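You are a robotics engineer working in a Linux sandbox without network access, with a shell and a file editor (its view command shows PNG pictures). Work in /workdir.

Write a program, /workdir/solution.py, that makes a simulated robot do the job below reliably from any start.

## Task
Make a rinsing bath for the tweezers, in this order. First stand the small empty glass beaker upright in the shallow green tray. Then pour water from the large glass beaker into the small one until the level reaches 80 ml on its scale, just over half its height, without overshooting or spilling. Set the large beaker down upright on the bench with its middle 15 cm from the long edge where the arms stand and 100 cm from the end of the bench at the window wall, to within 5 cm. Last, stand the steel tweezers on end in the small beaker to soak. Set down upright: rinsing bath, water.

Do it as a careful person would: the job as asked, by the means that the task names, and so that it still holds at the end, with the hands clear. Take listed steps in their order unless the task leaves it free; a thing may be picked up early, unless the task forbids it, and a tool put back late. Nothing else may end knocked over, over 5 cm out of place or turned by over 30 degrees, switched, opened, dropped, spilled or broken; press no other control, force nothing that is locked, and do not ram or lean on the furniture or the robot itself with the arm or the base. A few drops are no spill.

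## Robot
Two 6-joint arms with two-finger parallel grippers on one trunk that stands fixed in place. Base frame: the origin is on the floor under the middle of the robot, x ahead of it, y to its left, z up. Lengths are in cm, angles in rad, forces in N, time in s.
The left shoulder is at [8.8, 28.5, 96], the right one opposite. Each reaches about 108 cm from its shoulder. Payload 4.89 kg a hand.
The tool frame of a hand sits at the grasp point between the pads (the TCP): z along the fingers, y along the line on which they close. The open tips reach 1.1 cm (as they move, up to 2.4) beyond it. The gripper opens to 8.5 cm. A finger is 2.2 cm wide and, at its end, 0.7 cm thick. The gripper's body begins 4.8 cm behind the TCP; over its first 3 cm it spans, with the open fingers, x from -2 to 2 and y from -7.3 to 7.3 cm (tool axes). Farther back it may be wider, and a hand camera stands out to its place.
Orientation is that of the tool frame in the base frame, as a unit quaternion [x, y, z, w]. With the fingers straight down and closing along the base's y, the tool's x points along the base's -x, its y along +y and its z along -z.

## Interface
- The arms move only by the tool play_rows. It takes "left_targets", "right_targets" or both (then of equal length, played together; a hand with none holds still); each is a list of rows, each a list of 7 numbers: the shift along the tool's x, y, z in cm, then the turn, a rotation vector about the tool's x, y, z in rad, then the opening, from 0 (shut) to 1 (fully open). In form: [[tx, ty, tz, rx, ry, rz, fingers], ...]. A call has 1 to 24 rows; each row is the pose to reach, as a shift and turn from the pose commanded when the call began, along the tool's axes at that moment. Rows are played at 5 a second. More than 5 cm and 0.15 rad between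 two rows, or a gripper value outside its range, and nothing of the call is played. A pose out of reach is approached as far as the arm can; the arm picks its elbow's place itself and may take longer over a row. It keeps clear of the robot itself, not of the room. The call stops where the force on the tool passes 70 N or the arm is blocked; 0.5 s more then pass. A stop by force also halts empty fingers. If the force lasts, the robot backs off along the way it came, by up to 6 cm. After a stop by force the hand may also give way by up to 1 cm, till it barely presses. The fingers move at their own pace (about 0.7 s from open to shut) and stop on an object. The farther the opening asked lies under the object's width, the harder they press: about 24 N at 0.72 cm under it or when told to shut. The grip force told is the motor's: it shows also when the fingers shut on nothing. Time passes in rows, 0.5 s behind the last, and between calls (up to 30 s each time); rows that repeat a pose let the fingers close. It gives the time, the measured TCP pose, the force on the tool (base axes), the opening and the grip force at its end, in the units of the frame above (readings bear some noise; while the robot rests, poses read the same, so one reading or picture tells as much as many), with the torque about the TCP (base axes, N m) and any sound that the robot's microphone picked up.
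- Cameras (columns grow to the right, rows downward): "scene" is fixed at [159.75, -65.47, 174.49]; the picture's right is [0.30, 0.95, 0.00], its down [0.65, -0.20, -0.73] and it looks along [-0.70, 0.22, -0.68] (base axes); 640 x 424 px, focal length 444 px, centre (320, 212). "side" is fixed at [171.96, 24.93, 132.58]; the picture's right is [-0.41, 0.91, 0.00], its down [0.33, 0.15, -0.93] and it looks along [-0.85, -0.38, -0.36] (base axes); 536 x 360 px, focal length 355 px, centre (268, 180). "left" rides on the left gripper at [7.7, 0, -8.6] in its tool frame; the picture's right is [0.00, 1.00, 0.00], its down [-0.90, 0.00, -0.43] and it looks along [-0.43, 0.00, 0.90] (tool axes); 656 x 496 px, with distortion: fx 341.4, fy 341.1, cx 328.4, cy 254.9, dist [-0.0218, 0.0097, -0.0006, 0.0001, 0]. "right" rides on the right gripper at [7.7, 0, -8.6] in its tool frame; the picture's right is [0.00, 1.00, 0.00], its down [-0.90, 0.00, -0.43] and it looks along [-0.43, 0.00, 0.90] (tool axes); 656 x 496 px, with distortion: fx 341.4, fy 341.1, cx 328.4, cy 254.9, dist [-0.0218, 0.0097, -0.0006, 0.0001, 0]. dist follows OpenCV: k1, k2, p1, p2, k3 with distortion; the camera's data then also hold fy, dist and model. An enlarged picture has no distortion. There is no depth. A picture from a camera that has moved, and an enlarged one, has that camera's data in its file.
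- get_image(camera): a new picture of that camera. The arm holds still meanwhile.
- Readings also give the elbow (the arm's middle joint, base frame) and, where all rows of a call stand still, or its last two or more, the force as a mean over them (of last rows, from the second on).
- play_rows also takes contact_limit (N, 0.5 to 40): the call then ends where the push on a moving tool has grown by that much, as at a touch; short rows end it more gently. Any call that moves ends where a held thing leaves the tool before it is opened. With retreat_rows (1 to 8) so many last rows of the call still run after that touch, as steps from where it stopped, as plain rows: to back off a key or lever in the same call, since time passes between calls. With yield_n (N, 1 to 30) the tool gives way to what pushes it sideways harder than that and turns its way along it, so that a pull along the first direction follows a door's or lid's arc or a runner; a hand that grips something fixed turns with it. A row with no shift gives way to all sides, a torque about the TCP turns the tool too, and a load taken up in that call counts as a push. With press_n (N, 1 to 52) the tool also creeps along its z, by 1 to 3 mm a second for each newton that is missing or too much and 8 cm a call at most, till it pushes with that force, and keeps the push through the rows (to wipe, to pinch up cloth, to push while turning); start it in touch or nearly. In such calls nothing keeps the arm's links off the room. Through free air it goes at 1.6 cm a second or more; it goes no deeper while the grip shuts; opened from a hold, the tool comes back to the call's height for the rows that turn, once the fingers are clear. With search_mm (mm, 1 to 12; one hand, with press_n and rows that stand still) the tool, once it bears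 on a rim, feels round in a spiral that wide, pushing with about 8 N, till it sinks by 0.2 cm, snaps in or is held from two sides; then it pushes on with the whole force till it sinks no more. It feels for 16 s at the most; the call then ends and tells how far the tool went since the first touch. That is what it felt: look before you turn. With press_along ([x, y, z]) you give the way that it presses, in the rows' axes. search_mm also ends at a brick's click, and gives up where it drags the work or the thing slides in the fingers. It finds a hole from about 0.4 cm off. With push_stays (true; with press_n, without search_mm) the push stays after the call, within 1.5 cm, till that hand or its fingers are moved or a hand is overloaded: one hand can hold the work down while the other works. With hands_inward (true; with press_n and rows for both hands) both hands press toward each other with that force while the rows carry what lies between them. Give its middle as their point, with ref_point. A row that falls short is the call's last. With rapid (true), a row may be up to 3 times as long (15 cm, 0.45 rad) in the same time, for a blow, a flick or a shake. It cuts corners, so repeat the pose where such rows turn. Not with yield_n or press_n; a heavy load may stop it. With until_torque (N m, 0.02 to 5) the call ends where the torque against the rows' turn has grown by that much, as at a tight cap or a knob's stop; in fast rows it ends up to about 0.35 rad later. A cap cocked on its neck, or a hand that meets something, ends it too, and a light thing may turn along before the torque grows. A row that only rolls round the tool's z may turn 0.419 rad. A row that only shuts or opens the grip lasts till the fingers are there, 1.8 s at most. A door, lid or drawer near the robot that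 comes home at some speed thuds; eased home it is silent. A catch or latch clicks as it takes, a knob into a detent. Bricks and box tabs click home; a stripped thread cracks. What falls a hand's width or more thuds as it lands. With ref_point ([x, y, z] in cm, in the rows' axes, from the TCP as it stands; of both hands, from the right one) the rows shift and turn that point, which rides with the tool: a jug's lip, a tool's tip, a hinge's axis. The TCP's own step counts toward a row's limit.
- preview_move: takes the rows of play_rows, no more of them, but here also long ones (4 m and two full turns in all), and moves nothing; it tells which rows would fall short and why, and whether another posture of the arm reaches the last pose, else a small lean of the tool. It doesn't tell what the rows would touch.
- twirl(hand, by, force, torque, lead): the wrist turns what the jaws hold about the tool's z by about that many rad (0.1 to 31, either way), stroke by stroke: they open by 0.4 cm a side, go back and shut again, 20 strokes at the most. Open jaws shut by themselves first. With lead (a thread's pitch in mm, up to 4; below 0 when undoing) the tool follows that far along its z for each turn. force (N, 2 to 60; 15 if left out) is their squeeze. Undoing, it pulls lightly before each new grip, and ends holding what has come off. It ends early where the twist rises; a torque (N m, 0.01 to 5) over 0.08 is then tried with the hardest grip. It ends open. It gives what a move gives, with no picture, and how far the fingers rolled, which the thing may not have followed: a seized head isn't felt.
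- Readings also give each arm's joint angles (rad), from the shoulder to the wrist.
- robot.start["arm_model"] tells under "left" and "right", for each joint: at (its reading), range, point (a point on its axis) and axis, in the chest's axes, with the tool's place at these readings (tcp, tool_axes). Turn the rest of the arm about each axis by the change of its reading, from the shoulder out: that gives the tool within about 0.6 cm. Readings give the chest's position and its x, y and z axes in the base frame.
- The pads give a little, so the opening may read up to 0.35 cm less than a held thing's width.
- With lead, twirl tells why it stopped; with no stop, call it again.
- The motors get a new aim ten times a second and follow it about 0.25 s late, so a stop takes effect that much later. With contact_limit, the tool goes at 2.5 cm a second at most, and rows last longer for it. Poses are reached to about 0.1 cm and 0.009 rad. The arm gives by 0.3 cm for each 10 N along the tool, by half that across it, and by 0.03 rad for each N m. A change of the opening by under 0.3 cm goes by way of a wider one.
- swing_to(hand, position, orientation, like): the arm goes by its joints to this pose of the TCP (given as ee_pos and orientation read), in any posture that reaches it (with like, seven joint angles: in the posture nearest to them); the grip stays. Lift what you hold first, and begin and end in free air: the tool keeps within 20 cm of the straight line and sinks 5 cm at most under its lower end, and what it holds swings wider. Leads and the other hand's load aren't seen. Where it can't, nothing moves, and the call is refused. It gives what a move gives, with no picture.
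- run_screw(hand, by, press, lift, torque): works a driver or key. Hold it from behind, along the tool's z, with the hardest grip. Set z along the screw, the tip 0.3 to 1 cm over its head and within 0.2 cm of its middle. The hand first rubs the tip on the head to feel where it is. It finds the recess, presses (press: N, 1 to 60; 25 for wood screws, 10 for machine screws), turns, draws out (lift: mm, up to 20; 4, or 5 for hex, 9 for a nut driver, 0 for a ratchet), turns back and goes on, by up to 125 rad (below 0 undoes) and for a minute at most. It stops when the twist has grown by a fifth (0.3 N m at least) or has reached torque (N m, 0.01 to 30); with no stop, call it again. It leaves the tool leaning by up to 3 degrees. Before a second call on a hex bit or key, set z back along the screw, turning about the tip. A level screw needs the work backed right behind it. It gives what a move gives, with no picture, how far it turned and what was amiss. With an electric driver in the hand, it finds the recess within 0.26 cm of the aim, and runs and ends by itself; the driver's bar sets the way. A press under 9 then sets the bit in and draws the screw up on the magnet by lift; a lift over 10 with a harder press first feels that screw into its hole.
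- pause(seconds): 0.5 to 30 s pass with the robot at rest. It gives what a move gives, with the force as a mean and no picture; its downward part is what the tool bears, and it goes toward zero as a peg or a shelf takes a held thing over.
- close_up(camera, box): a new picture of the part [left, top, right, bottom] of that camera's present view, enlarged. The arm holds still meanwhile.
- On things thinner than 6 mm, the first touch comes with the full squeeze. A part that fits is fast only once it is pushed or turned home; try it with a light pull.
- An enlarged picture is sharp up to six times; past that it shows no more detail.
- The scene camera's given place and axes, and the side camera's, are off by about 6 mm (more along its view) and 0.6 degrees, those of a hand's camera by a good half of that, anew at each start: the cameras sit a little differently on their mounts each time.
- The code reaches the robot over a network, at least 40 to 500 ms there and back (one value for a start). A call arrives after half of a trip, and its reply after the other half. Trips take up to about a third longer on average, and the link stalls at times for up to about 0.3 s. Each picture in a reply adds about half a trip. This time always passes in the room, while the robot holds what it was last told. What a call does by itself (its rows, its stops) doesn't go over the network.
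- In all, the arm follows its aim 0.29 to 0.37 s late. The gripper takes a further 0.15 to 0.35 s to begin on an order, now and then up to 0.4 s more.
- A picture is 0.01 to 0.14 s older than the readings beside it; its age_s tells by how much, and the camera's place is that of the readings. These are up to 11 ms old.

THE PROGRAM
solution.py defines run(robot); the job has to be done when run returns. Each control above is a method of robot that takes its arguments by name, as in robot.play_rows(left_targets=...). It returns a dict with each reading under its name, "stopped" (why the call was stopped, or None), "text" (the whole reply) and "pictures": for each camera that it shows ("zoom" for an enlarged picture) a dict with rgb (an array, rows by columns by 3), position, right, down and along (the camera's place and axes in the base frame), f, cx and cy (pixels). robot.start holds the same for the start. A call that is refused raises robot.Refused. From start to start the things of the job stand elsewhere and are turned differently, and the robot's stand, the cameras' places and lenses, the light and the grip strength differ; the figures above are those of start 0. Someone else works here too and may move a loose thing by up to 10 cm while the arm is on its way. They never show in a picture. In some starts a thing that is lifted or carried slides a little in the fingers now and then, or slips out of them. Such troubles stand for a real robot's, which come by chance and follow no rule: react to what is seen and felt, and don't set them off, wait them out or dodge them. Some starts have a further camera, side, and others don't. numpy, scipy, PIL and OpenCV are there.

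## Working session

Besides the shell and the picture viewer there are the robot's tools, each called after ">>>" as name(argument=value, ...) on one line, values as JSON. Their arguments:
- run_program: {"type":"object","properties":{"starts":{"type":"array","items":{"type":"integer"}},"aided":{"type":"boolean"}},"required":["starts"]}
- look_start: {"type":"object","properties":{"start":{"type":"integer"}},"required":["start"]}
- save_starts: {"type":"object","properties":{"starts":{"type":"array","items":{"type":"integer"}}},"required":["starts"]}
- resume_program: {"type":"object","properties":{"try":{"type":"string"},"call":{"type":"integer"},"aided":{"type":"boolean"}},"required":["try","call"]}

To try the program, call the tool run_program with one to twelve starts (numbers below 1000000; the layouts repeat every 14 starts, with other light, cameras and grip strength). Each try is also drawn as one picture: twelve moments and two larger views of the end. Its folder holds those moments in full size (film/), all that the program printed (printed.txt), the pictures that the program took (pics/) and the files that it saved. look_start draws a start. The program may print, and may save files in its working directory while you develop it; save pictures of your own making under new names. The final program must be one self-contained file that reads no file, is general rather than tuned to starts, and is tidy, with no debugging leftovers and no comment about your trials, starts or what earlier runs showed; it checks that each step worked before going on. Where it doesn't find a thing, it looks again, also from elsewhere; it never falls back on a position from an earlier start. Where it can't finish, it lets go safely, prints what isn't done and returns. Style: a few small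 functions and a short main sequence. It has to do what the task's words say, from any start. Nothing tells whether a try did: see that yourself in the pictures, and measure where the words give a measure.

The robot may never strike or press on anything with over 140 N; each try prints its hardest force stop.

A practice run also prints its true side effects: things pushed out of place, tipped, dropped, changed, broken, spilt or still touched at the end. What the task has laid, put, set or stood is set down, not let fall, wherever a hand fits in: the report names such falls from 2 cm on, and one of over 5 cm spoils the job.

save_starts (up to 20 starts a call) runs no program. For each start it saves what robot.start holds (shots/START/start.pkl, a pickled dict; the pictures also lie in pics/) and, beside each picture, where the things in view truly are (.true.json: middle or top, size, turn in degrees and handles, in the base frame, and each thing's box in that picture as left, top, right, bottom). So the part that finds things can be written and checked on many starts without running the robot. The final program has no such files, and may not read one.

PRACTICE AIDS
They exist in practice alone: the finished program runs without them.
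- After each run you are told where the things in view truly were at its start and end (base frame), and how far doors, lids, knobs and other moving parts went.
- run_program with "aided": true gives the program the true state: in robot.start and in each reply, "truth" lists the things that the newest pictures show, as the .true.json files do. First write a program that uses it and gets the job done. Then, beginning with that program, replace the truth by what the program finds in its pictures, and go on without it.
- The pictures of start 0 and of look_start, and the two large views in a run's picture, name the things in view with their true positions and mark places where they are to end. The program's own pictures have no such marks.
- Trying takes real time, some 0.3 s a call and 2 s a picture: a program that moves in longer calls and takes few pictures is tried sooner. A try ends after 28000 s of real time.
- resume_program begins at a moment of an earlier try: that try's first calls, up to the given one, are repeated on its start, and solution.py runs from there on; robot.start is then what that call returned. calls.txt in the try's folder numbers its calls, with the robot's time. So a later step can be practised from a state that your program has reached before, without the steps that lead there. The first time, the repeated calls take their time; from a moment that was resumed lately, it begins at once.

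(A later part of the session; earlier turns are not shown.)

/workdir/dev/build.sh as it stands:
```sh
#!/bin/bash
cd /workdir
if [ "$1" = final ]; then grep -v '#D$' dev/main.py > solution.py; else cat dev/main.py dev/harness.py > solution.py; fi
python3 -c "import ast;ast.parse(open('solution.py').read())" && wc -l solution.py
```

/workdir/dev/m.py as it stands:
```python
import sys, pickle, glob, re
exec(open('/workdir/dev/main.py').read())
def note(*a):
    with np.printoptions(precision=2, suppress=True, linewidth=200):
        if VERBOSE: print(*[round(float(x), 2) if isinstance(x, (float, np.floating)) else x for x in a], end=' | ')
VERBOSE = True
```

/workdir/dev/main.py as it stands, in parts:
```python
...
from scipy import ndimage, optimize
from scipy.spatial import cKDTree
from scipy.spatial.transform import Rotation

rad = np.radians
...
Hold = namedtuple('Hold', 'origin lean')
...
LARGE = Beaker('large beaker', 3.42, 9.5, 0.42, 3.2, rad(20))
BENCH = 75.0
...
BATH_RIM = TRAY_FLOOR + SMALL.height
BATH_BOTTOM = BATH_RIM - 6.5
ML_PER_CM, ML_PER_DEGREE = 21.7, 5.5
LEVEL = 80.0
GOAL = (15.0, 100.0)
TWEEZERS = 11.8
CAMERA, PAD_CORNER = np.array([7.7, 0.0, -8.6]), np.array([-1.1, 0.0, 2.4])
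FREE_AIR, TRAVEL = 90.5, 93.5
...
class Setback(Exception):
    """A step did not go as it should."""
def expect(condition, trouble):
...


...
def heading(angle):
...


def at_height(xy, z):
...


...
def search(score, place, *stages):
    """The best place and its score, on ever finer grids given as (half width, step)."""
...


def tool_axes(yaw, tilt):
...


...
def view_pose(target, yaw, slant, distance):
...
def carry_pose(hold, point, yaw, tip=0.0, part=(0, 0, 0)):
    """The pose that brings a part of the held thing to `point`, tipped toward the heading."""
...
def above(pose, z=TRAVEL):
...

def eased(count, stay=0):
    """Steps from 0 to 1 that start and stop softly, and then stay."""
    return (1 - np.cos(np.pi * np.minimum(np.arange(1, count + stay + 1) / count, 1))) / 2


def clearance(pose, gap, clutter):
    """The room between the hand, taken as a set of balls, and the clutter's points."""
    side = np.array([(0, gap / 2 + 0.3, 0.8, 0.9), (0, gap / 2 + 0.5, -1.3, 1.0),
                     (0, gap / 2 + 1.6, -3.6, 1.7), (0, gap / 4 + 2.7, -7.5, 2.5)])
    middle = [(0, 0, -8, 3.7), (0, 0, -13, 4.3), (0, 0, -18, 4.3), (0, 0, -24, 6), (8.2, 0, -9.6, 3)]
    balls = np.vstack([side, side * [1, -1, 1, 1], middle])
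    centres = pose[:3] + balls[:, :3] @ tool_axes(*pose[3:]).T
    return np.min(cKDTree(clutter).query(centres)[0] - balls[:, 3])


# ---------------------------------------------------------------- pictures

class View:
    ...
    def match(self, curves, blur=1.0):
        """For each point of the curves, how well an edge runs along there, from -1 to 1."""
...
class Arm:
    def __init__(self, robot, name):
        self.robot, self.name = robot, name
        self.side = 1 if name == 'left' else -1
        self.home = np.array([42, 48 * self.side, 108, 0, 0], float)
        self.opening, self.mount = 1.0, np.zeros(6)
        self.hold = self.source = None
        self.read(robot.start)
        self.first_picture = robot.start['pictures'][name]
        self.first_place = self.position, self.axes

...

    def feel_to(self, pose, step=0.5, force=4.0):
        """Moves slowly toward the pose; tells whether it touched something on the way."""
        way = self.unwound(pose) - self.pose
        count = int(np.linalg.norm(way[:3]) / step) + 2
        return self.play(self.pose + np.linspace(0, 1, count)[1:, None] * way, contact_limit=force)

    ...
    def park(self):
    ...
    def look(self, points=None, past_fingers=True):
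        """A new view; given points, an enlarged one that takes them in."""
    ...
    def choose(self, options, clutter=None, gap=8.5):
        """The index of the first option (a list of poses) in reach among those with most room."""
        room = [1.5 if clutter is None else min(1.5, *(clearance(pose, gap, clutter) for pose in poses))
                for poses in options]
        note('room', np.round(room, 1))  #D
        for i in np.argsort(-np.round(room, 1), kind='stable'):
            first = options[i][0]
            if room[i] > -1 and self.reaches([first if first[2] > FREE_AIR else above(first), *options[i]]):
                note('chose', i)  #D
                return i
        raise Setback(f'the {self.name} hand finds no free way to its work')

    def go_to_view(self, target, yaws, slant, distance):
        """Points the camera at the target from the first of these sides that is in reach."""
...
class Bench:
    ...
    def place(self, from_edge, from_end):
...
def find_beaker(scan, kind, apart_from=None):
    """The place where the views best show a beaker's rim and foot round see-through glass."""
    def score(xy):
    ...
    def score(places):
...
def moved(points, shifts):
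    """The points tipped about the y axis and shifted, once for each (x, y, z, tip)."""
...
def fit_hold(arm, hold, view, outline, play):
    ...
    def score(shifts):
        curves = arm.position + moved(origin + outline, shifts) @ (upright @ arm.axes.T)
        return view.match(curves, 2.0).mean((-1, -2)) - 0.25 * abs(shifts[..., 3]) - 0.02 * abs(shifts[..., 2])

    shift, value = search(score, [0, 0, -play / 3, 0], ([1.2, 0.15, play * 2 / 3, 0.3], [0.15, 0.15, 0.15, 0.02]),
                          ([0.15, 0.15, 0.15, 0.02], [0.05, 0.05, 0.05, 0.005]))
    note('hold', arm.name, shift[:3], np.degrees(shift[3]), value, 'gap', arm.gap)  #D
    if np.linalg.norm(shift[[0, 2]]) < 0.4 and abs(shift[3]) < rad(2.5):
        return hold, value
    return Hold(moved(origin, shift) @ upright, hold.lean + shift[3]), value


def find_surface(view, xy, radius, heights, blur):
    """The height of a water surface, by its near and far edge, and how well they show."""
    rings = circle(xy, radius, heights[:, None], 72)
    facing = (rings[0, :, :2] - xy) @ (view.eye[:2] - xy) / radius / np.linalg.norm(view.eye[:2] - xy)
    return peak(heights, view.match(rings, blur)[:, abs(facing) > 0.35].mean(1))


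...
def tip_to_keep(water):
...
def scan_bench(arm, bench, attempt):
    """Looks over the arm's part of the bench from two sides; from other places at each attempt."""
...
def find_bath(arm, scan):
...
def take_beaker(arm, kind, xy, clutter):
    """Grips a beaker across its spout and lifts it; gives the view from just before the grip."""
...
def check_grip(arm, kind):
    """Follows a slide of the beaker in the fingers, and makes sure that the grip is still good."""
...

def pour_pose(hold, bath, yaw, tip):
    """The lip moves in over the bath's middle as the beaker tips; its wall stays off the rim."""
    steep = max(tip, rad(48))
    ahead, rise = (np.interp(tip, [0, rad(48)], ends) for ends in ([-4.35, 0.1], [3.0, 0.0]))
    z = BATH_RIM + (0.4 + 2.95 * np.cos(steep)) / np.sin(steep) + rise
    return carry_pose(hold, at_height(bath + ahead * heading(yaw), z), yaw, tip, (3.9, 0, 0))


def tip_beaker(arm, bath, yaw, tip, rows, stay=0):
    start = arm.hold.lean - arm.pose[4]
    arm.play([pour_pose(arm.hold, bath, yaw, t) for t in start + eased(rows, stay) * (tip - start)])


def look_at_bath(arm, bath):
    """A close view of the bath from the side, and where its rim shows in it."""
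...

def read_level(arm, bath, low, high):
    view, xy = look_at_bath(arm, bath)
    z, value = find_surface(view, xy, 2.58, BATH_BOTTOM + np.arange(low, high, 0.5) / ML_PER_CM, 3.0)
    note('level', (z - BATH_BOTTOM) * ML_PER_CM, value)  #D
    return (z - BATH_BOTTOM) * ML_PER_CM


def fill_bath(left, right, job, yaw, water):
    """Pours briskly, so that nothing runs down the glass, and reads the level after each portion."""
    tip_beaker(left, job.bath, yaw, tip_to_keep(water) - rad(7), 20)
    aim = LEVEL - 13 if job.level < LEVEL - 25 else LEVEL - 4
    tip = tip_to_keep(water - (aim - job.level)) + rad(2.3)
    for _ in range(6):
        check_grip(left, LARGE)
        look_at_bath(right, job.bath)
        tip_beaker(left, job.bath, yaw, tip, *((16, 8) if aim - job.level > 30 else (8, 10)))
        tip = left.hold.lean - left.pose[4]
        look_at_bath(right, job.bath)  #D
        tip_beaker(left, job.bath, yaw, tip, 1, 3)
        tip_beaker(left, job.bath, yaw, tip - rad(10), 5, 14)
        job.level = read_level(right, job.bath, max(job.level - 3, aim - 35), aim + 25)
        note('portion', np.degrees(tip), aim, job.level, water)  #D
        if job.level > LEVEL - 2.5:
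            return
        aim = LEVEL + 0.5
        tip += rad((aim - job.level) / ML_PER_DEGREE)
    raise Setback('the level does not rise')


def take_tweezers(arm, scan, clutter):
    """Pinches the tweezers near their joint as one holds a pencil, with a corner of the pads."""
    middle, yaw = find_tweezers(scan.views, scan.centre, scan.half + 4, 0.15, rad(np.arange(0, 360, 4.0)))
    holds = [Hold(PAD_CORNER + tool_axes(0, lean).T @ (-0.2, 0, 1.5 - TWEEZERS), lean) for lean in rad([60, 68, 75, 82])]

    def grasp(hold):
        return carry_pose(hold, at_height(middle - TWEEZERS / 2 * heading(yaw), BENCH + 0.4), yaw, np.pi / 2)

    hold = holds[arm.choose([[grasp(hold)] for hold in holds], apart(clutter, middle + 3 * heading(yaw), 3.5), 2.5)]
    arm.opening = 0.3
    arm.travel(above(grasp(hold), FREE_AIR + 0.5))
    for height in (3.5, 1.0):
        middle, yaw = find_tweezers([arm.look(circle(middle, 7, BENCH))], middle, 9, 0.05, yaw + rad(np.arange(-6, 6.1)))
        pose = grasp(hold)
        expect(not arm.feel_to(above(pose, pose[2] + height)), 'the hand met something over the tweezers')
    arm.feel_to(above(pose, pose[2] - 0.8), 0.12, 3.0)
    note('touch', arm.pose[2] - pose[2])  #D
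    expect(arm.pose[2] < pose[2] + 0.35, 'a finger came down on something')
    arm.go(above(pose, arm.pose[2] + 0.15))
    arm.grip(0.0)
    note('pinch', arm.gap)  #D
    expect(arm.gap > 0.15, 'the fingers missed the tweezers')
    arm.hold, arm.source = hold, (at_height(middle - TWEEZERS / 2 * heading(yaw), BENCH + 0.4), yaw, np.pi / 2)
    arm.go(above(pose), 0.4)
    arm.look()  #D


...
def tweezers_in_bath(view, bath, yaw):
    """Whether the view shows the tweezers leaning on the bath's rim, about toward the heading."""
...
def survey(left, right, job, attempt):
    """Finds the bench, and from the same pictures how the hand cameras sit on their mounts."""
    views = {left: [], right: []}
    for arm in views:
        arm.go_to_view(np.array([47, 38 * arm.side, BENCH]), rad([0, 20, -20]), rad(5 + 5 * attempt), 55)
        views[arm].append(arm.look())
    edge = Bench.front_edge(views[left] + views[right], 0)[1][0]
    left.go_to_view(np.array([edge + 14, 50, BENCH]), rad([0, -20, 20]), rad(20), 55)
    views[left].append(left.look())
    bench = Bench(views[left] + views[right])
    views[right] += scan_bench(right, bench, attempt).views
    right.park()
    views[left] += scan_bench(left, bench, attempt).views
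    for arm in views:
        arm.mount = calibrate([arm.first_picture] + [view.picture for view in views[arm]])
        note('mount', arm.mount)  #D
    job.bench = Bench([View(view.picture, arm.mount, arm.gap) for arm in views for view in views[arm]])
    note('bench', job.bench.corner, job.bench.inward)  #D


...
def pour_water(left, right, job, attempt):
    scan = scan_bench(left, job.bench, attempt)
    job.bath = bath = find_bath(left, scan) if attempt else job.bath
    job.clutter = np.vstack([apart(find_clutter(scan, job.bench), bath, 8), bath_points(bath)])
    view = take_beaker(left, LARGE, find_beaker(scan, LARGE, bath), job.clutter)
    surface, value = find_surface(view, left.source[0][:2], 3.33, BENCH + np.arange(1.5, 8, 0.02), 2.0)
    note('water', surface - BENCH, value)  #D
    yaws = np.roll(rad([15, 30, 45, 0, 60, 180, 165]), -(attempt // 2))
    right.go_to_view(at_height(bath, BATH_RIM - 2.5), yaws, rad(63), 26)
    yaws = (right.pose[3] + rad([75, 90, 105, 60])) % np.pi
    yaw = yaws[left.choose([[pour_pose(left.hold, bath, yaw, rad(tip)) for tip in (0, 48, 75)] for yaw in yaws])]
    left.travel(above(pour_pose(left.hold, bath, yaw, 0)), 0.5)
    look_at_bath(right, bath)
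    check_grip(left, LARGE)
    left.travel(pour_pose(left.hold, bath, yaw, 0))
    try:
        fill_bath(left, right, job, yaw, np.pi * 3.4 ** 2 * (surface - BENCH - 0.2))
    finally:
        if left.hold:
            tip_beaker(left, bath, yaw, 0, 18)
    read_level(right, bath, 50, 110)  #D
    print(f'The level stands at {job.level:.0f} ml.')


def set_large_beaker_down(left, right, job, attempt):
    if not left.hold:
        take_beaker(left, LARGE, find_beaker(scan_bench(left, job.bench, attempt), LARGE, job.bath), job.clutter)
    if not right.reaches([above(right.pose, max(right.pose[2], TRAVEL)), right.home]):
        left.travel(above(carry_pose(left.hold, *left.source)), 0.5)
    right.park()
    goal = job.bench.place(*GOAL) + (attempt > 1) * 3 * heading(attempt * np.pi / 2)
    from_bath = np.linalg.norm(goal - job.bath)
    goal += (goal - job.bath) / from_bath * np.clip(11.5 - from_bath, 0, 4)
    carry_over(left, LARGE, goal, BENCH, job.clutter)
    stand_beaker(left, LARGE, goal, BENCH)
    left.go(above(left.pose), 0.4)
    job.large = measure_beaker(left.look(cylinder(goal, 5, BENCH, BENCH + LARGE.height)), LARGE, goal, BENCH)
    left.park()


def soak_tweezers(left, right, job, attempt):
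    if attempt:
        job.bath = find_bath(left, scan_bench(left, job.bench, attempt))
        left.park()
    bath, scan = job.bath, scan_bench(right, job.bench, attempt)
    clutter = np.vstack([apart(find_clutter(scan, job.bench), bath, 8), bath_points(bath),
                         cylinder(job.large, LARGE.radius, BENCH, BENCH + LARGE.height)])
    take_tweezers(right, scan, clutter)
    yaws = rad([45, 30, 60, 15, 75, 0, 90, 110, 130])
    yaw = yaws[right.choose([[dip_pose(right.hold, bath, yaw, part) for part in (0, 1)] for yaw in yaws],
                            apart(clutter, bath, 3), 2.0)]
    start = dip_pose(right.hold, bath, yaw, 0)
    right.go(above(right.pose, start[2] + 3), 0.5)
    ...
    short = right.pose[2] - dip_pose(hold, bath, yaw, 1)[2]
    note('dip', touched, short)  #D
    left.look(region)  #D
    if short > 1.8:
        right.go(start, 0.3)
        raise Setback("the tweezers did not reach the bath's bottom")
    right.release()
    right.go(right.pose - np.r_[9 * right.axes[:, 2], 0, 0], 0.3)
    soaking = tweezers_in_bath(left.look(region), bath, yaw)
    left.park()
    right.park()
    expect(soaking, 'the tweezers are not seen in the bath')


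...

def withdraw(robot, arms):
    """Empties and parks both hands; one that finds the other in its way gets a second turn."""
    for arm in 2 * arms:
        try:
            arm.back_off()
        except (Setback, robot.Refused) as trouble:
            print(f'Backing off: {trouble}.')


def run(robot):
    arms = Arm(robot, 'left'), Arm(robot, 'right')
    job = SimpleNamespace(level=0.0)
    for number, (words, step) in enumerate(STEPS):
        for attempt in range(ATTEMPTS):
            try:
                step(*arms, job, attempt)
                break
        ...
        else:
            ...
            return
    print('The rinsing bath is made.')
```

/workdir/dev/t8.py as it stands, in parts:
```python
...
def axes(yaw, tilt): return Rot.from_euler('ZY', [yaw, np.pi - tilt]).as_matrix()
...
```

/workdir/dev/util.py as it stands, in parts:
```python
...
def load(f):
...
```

```bash
cd /workdir && cp dev/main.py dev/main_010.py && cat > /tmp/ed.py <<'E'
s=open('/workdir/dev/main.py').read()
def rep(a,b,n=1):
    global s
    assert s.count(a)==n,(s.count(a),a)
    s=s.replace(a,b)
def between(a,b,new):
    global s
    i=s.index(a); j=s.index(b,i)
    s=s[:i]+new+s[j:]
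rep("from scipy.spatial import cKDTree\n","from scipy.spatial.distance import cdist\n")
rep("ML_PER_CM, ML_PER_DEGREE = 21.7, 5.5","ML_PER_CM, ML_PER_DEGREE = 21.7, 4.9")
rep("CAMERA, PAD_CORNER = np.array([7.7, 0.0, -8.6]), np.array([-1.1, 0.0, 2.4])",
    "CAMERA, PAD_CORNER, WRIST = np.array([(7.7, 0, -8.6), (-1.1, 0, 2.4), (0, 0, -24.2)])")
rep('''def eased(count''','''def in_free_air(pose):
    return above(pose) if pose[2] < FREE_AIR else pose


def eased(count''')
between("def clearance(pose","# ---------------------------------------------------------------- pictures",'''def hand_balls(pose, gap):
    """The hand with its camera and wrist as a set of balls (x, y, z, radius)."""
    side = np.array([(0, gap / 2 + 0.3, 0.8, 0.9), (0, gap / 2 + 0.5, -1.3, 1.0),
                     (0, gap / 2 + 1.6, -3.6, 1.7), (0, gap / 4 + 2.7, -7.5, 2.5)])
    middle = [(0, 0, -8, 3.7), (0, 0, -13, 4.3), (0, 0, -18, 4.3), (8.2, 0, -9.6, 3), (*WRIST, 6)]
    balls = np.vstack([side, side * [1, -1, 1, 1], middle])
    return np.c_[pose[:3] + balls[:, :3] @ tool_axes(*pose[3:]).T, balls[:, 3]]


def clearance(balls, others):
    """The room between balls and other balls, or points."""
    return np.min(cdist(balls[:, :3], others[:, :3]) - balls[:, 3:] - others[:, 3:].sum(1))


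''')
between("        self.home = np.array([42","    def feel_to(",'''        self.home = np.array([52, 53.5 * self.side - 8.5, 110, 0, 0])
        self.opening, self.mount = 1.0, np.zeros(6)
        self.other = self.hold = self.source = None
        self.read(robot.start)
        self.first_picture = robot.start['pictures'][name]
        self.first_place = self.position, self.axes

    def read(self, reply):
        self.position = np.array(reply[self.name + '_ee_pos'], float)
        self.axes = Rotation.from_quat(reply[self.name + '_orientation']).as_matrix()
        self.gap = reply[self.name + '_finger_gap']
        yaw, tilt = np.arctan2(-self.axes[0, 1], self.axes[1, 1]), np.arctan2(*-self.axes[2, [0, 2]])
        self.pose = self.unwound(np.r_[self.position, yaw, tilt])
        return reply

    def bearing(self, pose):
        """The heading of the forearm with the hand at this pose."""
        x, y = pose[:2] + tool_axes(*pose[3:])[:2] @ WRIST - (6, 42 * self.side)
        return np.arctan2(y, x) + self.side * np.arcsin(13.3 / max(np.hypot(x, y), 14))

    def unwound(self, pose):
        """The same pose with its yaw within half a turn of the middle of the wrist's range."""
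        middle = self.bearing(pose)
        return np.r_[pose[:3], middle + (pose[3] - middle + np.pi) % (2 * np.pi) - np.pi, pose[4]]

    def balls(self, pose):
        """The hand and the two joints behind its wrist, with the hand at this pose."""
        hand, outward = hand_balls(pose, self.gap), np.r_[heading(self.bearing(pose) + self.side * np.pi / 2), 0, 0]
        link = np.r_[self.side * np.cross(outward[:3], tool_axes(*pose[3:])[:, 2]), 0]
        joint = hand[-1] + 10 * link / np.linalg.norm(link)
        return np.vstack([hand, joint, joint + 12.7 * outward])

    def keeps_clear(self, poses):
        """Whether the hand stays off the other one at all these poses."""
        other = self.other.balls(self.other.pose)
        now, *later = (clearance(self.balls(pose), other) for pose in (self.pose, *poses))
        return min(later) > min(now - 0.5, 2.0)

    def targets(self, poses):
        rows, turn = [], np.zeros(3)
        for pose in poses:
            short = Rotation.from_matrix(self.axes.T @ tool_axes(*pose[3:])).as_rotvec()
            long = short * (1 - 2 * np.pi / max(np.linalg.norm(short), 0.1))
            turn = min(short, long, key=lambda way: np.linalg.norm(way - turn))
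            rows.append([*self.axes.T @ (pose[:3] - self.position), *turn, self.opening])
        return {self.name + '_targets': np.array(rows).tolist()}

    def reaches(self, poses):
        stops = [self.pose] + [self.unwound(pose) for pose in poses]
        coarse, fine = (np.vstack([np.linspace(a, b, count + 1)[1:] for a, b in zip(stops, stops[1:])])
                        for count in (24 // len(poses), 15))
        if not self.keeps_clear(fine):  #D
            note('   blocked by the other hand')  #D
        try:
            return self.keeps_clear(fine) and 'every row is in reach' in self.robot.preview_move(**self.targets(coarse))['text']
        except self.robot.Refused:
            note('   preview refused')  #D
            return False

    def routes(self, pose):
        """Stops in the free air on the way to the pose: straight, or bowed away from the robot."""
        start, end = in_free_air(self.pose), in_free_air(self.unwound(pose))
        return [[start, end], [start, (start + end) / 2 + (14, 0, 4, 0, 0), end]]

    def play(self, poses, **options):
        """Plays the poses; tells whether a touch, where one was felt for, ended them early."""
        expect(self.keeps_clear(poses), f'the {self.other.name} hand is in the way')
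        note('   near', self.name, _near) if (_near := min(clearance(self.balls(p), self.other.balls(self.other.pose)) for p in poses)) < 5 else 0  #D
        for first in range(0, len(poses), 24):
            reply = self.read(self.robot.play_rows(**self.targets(poses[first:first + 24]), **options))
            if self.hold and self.gap < 8.5 * self.opening + 0.12:
                self.hold = None
                raise Setback(f'the load has slipped out of the {self.name} hand')
            if reply['stopped']:
                expect('contact_limit' in options, f"the {self.name} arm stopped: {reply['stopped']}")
                return True
            miss = self.pose - self.unwound(poses[first:first + 24][-1])
            expect(np.linalg.norm(miss * (1, 1, 1, 0, 20)) < 1.5, f'the {self.name} hand fell short of its aim')
        return False

    def go(self, pose, pace=1.0):
        """Moves straight to the pose, easing in and out."""
        way = self.unwound(pose) - self.pose
        count = int(3 + max(np.linalg.norm(way[:3]) / 5, np.linalg.norm(way[3:]) / 0.16) / pace)
        self.play(self.pose + eased(count, 2)[:, None] * way, rapid=True)

    def travel(self, pose, pace=1.0):
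        """Goes to the pose by way of the free air over the things on the bench."""
        routes = self.routes(pose)
        for stop in *next((route for route in routes if self.reaches(route)), routes[0]), self.unwound(pose):
            if np.linalg.norm((stop - self.pose) * (1, 1, 1, 20, 20)) > 0.4:
                self.go(stop, pace if min(stop[2], self.pose[2]) > FREE_AIR - 0.3 else 0.45)

''')
rep('''min(1.5, *(clearance(pose, gap, clutter) for pose in poses))''','''min(1.5, *(clearance(hand_balls(pose, gap), clutter) for pose in poses))''')
rep('''            first = options[i][0]
            if room[i] > -1 and self.reaches([first if first[2] > FREE_AIR else above(first), *options[i]]):
''','''            if room[i] > -1 and any(self.reaches(route + options[i]) for route in self.routes(options[i][0])):
''')
between("        return view.match(curves, 2.0).mean((-1, -2)) - 0.25","def find_surface",'''        return view.match(curves, 2.0).mean((-1, -2))

    unmoved = search(score, np.zeros(4), ([0.3, 0.3, 0.3, 0.02], [0.1, 0.1, 0.1, 0.02]))[1]
    shift, value = search(lambda shifts: score(shifts) - abs(shifts) @ (0, 0, 0.02, 0.4), [0, 0, -play / 3, 0],
                          ([1.2, 0.15, play * 2 / 3, 0.3], [0.15, 0.15, 0.15, 0.02]),
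                          ([0.15, 0.15, 0.15, 0.02], [0.05, 0.05, 0.05, 0.005]))
    note('hold', arm.name, shift[:3], np.degrees(shift[3]), value, 'unmoved', unmoved, 'SLID' * (value > unmoved + 0.06), 'gap', arm.gap)  #D
    if value < unmoved + 0.06:
        return hold, unmoved
    return Hold(moved(origin, shift) @ upright, hold.lean + shift[3]), value


''')
between("def pour_pose(","def tip_beaker(",'''def pour_pose(hold, bath, yaw, tip):
    """The lip comes down over the bath's middle as the beaker tips; its wall stays off the rim."""
    steep = max(tip, rad(48))
    z = BATH_RIM + (0.4 + 2.85 * np.cos(steep)) / np.sin(steep) + np.interp(tip, [0, rad(48)], [11, 0])
    return carry_pose(hold, at_height(bath, z), yaw, tip, (3.9, 0, 0))


''')
between("def read_level(","def take_tweezers(",'''def read_level(arm, bath, low, high):
    """The level in ml, once the water is so calm that two readings in a row agree."""
    levels, last = np.arange(low, high, 0.5), np.inf
    for _ in range(6):
        view, xy = look_at_bath(arm, bath)
        z, value = find_surface(view, xy, 2.58, BATH_BOTTOM + levels / ML_PER_CM, 3.0)
        level = (z - BATH_BOTTOM) * ML_PER_CM
        note('level', level, value)  #D
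        if abs(level - last) < 1.6 and value > 0.35:
            return (level + last) / 2
        last = level
        arm.robot.pause(seconds=1.0)
    raise Setback('the level is not clear to see')


def fill_bath(left, right, job, yaw, water):
    """Pours briskly, so that nothing runs down the glass, and reads the level after each portion."""
    tip_beaker(left, job.bath, yaw, tip_to_keep(water) - rad(7), 22)
    aim = LEVEL - 13 if job.level < LEVEL - 25 else LEVEL - 4
    tip, lean = tip_to_keep(water - (aim - job.level)) + rad(2.3), LARGE.lean
    for _ in range(6):
        check_grip(left, LARGE)
        look_at_bath(right, job.bath)
        # Where the beaker has slid toward upright, the next reading tells how much to make up for.
        tip, lean = tip - max(lean - left.hold.lean, 0), left.hold.lean
        tip_beaker(left, job.bath, yaw, tip, *((16, 8) if aim - job.level > 30 else (8, 10)))
        look_at_bath(right, job.bath)  #D
        tip_beaker(left, job.bath, yaw, tip, 1, 3)
        tip_beaker(left, job.bath, yaw, tip - rad(10), 5, 10)
        before, job.level = job.level, aim
        job.level = read_level(right, job.bath, max(before - 3, 15), aim + 25)
        note('portion', np.degrees(tip), aim, job.level, water)  #D
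        if job.level > LEVEL - 2.5:
            return
        aim = LEVEL + 0.5 if job.level > LEVEL - 26 else LEVEL - 10
        tip += rad((aim - job.level - 2) / ML_PER_DEGREE)
    raise Setback('the level does not rise')


''')
between("    yaws = np.roll(rad([15, 30","def set_large_beaker_down",'''    aside = at_height(bath + (4, 20), TRAVEL + LARGE.depth)
    left.travel(carry_pose(left.hold, aside, rad(90)), 0.5)
    right.go_to_view(at_height(bath, BATH_RIM - 2.5), np.roll(rad([15, 0, -15, 30, -30]), -(attempt // 2)), rad(63), 26)
    yaws = rad([90, 75, 105, 60])
    yaw = yaws[left.choose([[pour_pose(left.hold, bath, yaw, rad(tip)) for tip in (0, 48, 80)] for yaw in yaws])]
    if attempt and job.level:
        job.level = read_level(right, bath, 15, 120)
    left.travel(pour_pose(left.hold, bath, yaw, 0), 0.5)
    try:
        look_at_bath(right, bath)
        check_grip(left, LARGE)
        if job.level < LEVEL - 2.5:
            fill_bath(left, right, job, yaw, np.pi * 3.4 ** 2 * (surface - BENCH - 0.2))
    finally:
        if left.hold:
            tip_beaker(left, bath, yaw, 0, 20)
            left.travel(carry_pose(left.hold, aside, yaw), 0.5)
    read_level(right, bath, 50, 110)  #D
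    print(f'The level stands at {job.level:.0f} ml.')


''')
between("    if not left.hold:\n        take_beaker(left, LARGE, find_beaker(scan_bench","    goal = job.bench.place(*GOAL)",'''    right.park()
    if not left.hold:
        take_beaker(left, LARGE, find_beaker(scan_bench(left, job.bench, attempt), LARGE, job.bath), job.clutter)
''')
rep('''BENCH + LARGE.height)), LARGE, goal, BENCH)
    left.park()
''','''BENCH + LARGE.height)), LARGE, goal, BENCH)
''')
rep('''        job.bath = find_bath(left, scan_bench(left, job.bench, attempt))
        left.park()
''','''        job.bath = find_bath(left, scan_bench(left, job.bench, attempt))
    left.park()
''')
rep('''    soaking = tweezers_in_bath(left.look(region), bath, yaw)
    left.park()
    right.park()
    expect(soaking, 'the tweezers are not seen in the bath')
''','''    expect(tweezers_in_bath(left.look(region), bath, yaw), 'the tweezers are not seen in the bath')
''')
rep('''    arms = Arm(robot, 'left'), Arm(robot, 'right')
''','''    left, right = arms = Arm(robot, 'left'), Arm(robot, 'right')
    left.other, right.other = right, left
''')
rep('''    print('The rinsing bath is made.')''','''    withdraw(robot, arms)
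    print('The rinsing bath is made.')''')
open('/workdir/dev/main.py','w').write(s)
E
python3 /tmp/ed.py && dev/build.sh && cat > dev/t15.py <<'E'
exec(open('/workdir/dev/m.py').read())
class R: 
    start=pickle.load(open('/workdir/shots/0/start.pkl','rb'))
L,Rr=Arm(R,'left'),Arm(R,'right'); L.other,Rr.other=Rr,L
print(np.round(L.balls(L.pose)[-3:],1), np.round(Rr.balls(Rr.pose)[-3:],1))
L.gap=7.05
hold=Hold(tool_axes(0, LARGE.lean).T @ (0, 0, LARGE.depth), LARGE.lean)
def cl(a,b): return round(clearance(L.balls(a),Rr.balls(b)),1)
# logged collisions
b=np.array([40.97,-6.74]); w=view_pose(at_height(b,BATH_RIM-2.5),rad(15),rad(63),26)
print('25:',cl(np.array([37.9,-4.5,93.4,rad(38),rad(20)]),w), cl(np.array([37.5,-4.3,93.4,rad(37),rad(20)]),w))
b=np.array([42.6,-12.4]); w=view_pose(at_height(b,BATH_RIM-2.5),rad(0),rad(63),26)
print('27:',cl(np.array([41.4,-9.6,93.4,rad(9),rad(20)]),w),cl(np.array([40.3,-8.8,92.8,rad(20),rad(20)]),w), cl(np.array([41.6,-10.1,93.6,rad(27),rad(20)]),w))
for b in [(75,2),(53,-9),(41,-12),(38,-15),(42,-1),(33,-7),(43,-13)]:
    b=np.array(b,float); out=[]
    for wy in (15,0,-15,30,-30):
        w=view_pose(at_height(b,BATH_RIM-2.5),rad(wy),rad(63),26)
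        wr=Rr.balls(w)[-3,:2]-(6,-42)
        aside=carry_pose(hold,at_height(b+(4,20),TRAVEL+3.2),rad(90))
        out.append(f'{wy}: r{np.hypot(*wr):.0f} s{cl(aside,w)} '+','.join(str(min([cl(pour_pose(hold,b,rad(y),rad(t)),w) for t in range(0,81,10)]+[cl(p,w) for p in np.linspace(aside,pour_pose(hold,b,rad(y),0),10)])) for y in (90,75,105,60)))
    print(b,' | '.join(out))
E
python3 dev/t15.py
```

```text
967 solution.py
[[ 54.1  38.2 138.1   6. ]
 [ 44.3  36.2 138.1   6. ]
 [ 41.7  48.6 138.1   6. ]] [[ 54.3 -13.9 134.2   6. ]
 [ 44.7 -16.7 134.2   6. ]
 [ 48.3 -28.9 134.2   6. ]]
25: -0.9 -1.3
27: -0.6 -1.6 0.9
[75.  2.] 15: r57 s16.9 3.5,3.9,3.8,1.1 | 0: r61 s14.2 3.8,3.5,2.1,2.9 | -15: r67 s10.6 1.2,3.8,-1.4,3.5 | 30: r55 s18.3 3.9,3.2,3.5,0.4 | -30: r73 s7.1 -2.4,1.4,-4.9,0.4
[53. -9.] 15: r34 s16.9 3.5,3.9,3.8,3.5 | 0: r39 s15.0 3.8,3.5,3.8,3.9 | -15: r45 s11.7 2.1,3.8,-0.1,3.5 | 30: r31 s18.3 3.9,3.6,3.5,0.4 | -30: r52 s8.0 -1.5,1.1,-3.4,0.3
[ 41. -12.] 15: r25 s16.9 3.5,3.9,3.8,3.6 | 0: r31 s15.0 3.8,3.5,3.8,3.9 | -15: r38 s11.7 3.0,3.8,0.9,3.5 | 30: r21 s18.3 3.9,3.6,3.5,0.4 | -30: r45 s8.0 -0.8,0.5,-2.9,-1.1
[ 38. -15.] 15: r21 s16.9 3.5,3.9,3.8,3.6 | 0: r28 s15.0 3.8,3.5,3.8,3.9 | -15: r34 s11.7 3.5,3.8,1.4,3.5 | 30: r16 s18.3 3.9,3.6,3.5,0.4 | -30: r41 s8.0 -0.4,0.5,-2.5,-1.0
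[42. -1.] 15: r36 s16.9 3.5,3.9,3.8,3.6 | 0: r42 s15.0 3.8,3.5,3.6,3.9 | -15: r49 s11.7 1.9,2.6,-0.3,0.8 | 30: r31 s18.3 3.9,3.6,3.5,0.4 | -30: r56 s8.0 -1.9,-2.2,-3.8,-3.5
[33. -7.] 15: r28 s16.9 3.5,3.9,3.8,3.6 | 0: r35 s15.0 3.8,3.5,3.8,3.9 | -15: r42 s11.7 3.1,1.9,1.1,0.3 | 30: r22 s18.3 3.9,3.6,3.5,0.4 | -30: r48 s8.0 -2.0,-2.8,-2.8,-4.0
[ 43. -13.] 15: r25 s16.9 3.5,3.9,3.8,3.6 | 0: r31 s15.0 3.8,3.5,3.8,3.9 | -15: r38 s11.7 2.9,3.8,0.9,3.5 | 30: r21 s18.3 3.9,3.6,3.5,0.4 | -30: r45 s8.0 -0.8,1.3,-3.0,-0.4
```

```bash
cd /workdir && cat > /tmp/lib.py <<'E'
s=open('/workdir/dev/main.py').read()
def rep(a,b,n=1):
    global s
    assert s.count(a)==n,(s.count(a),a)
    s=s.replace(a,b)
def between(a,b,new):
    global s
    i=s.index(a); j=s.index(b,i)
    s=s[:i]+new+s[j:]
def save(): open('/workdir/dev/main.py','w').write(s)
E
cp /tmp/lib.py dev/lib.py; cat > /tmp/ed.py <<'E'
exec(open('/workdir/dev/lib.py').read())
between("def fill_bath(","def take_tweezers(",'''def fill_bath(left, right, bath, yaw, water, level):
    """Pours briskly, so that nothing runs down the glass, and reads the level after each portion."""
    tip_beaker(left, bath, yaw, tip_to_keep(water) - rad(7), 22)
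    aim = LEVEL - 13 if level < LEVEL - 25 else LEVEL - 4
    tip, lean = tip_to_keep(water - (aim - level)) + rad(2.3), LARGE.lean
    for _ in range(6):
        check_grip(left, LARGE)
        look_at_bath(right, bath)
        # Where the beaker has slid toward upright, the next reading tells how much to make up for.
        tip, lean = tip - max(lean - left.hold.lean, 0), left.hold.lean
        tip_beaker(left, bath, yaw, tip, *((16, 8) if aim - level > 30 else (8, 10)))
        look_at_bath(right, bath)  #D
        tip_beaker(left, bath, yaw, tip, 1, 3)
        tip_beaker(left, bath, yaw, tip - rad(10), 5, 10)
        level = read_level(right, bath, max(level - 3, 15), aim + 25)
        note('portion', np.degrees(tip), aim, level, water)  #D
        if level > LEVEL - 2.5:
            return level
        aim = LEVEL + 0.5 if level > LEVEL - 26 else LEVEL - 10
        tip += rad((aim - level - 2) / ML_PER_DEGREE)
    raise Setback('the level does not rise')


''')
rep('''    note('water', surface - BENCH, value)  #D
''','''    note('water', surface - BENCH, value)  #D
    expect(value > 0.45, "the large beaker's water is not clear to see")
    water = np.pi * 3.4 ** 2 * (surface - BENCH - 0.2)
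    job.water = job.water or water
''')
rep('''    if attempt and job.level:
        job.level = read_level(right, bath, 15, 120)
''','''    level = read_level(right, bath, 15, 120) if job.water - water > 20 else max(job.water - water, 0)
''')
rep('''        if job.level < LEVEL - 2.5:
            fill_bath(left, right, job, yaw, np.pi * 3.4 ** 2 * (surface - BENCH - 0.2))
''','''        if level < LEVEL - 2.5:
            level = fill_bath(left, right, bath, yaw, water, level)
''')
rep("{job.level:.0f}","{level:.0f}")
rep("SimpleNamespace(level=0.0)","SimpleNamespace(water=None)")
save()
E
python3 /tmp/ed.py && dev/build.sh && python3 -m pyflakes solution.py 2>&1 | head
```

```text
968 solution.py
python3.13: No module named pyflakes
```

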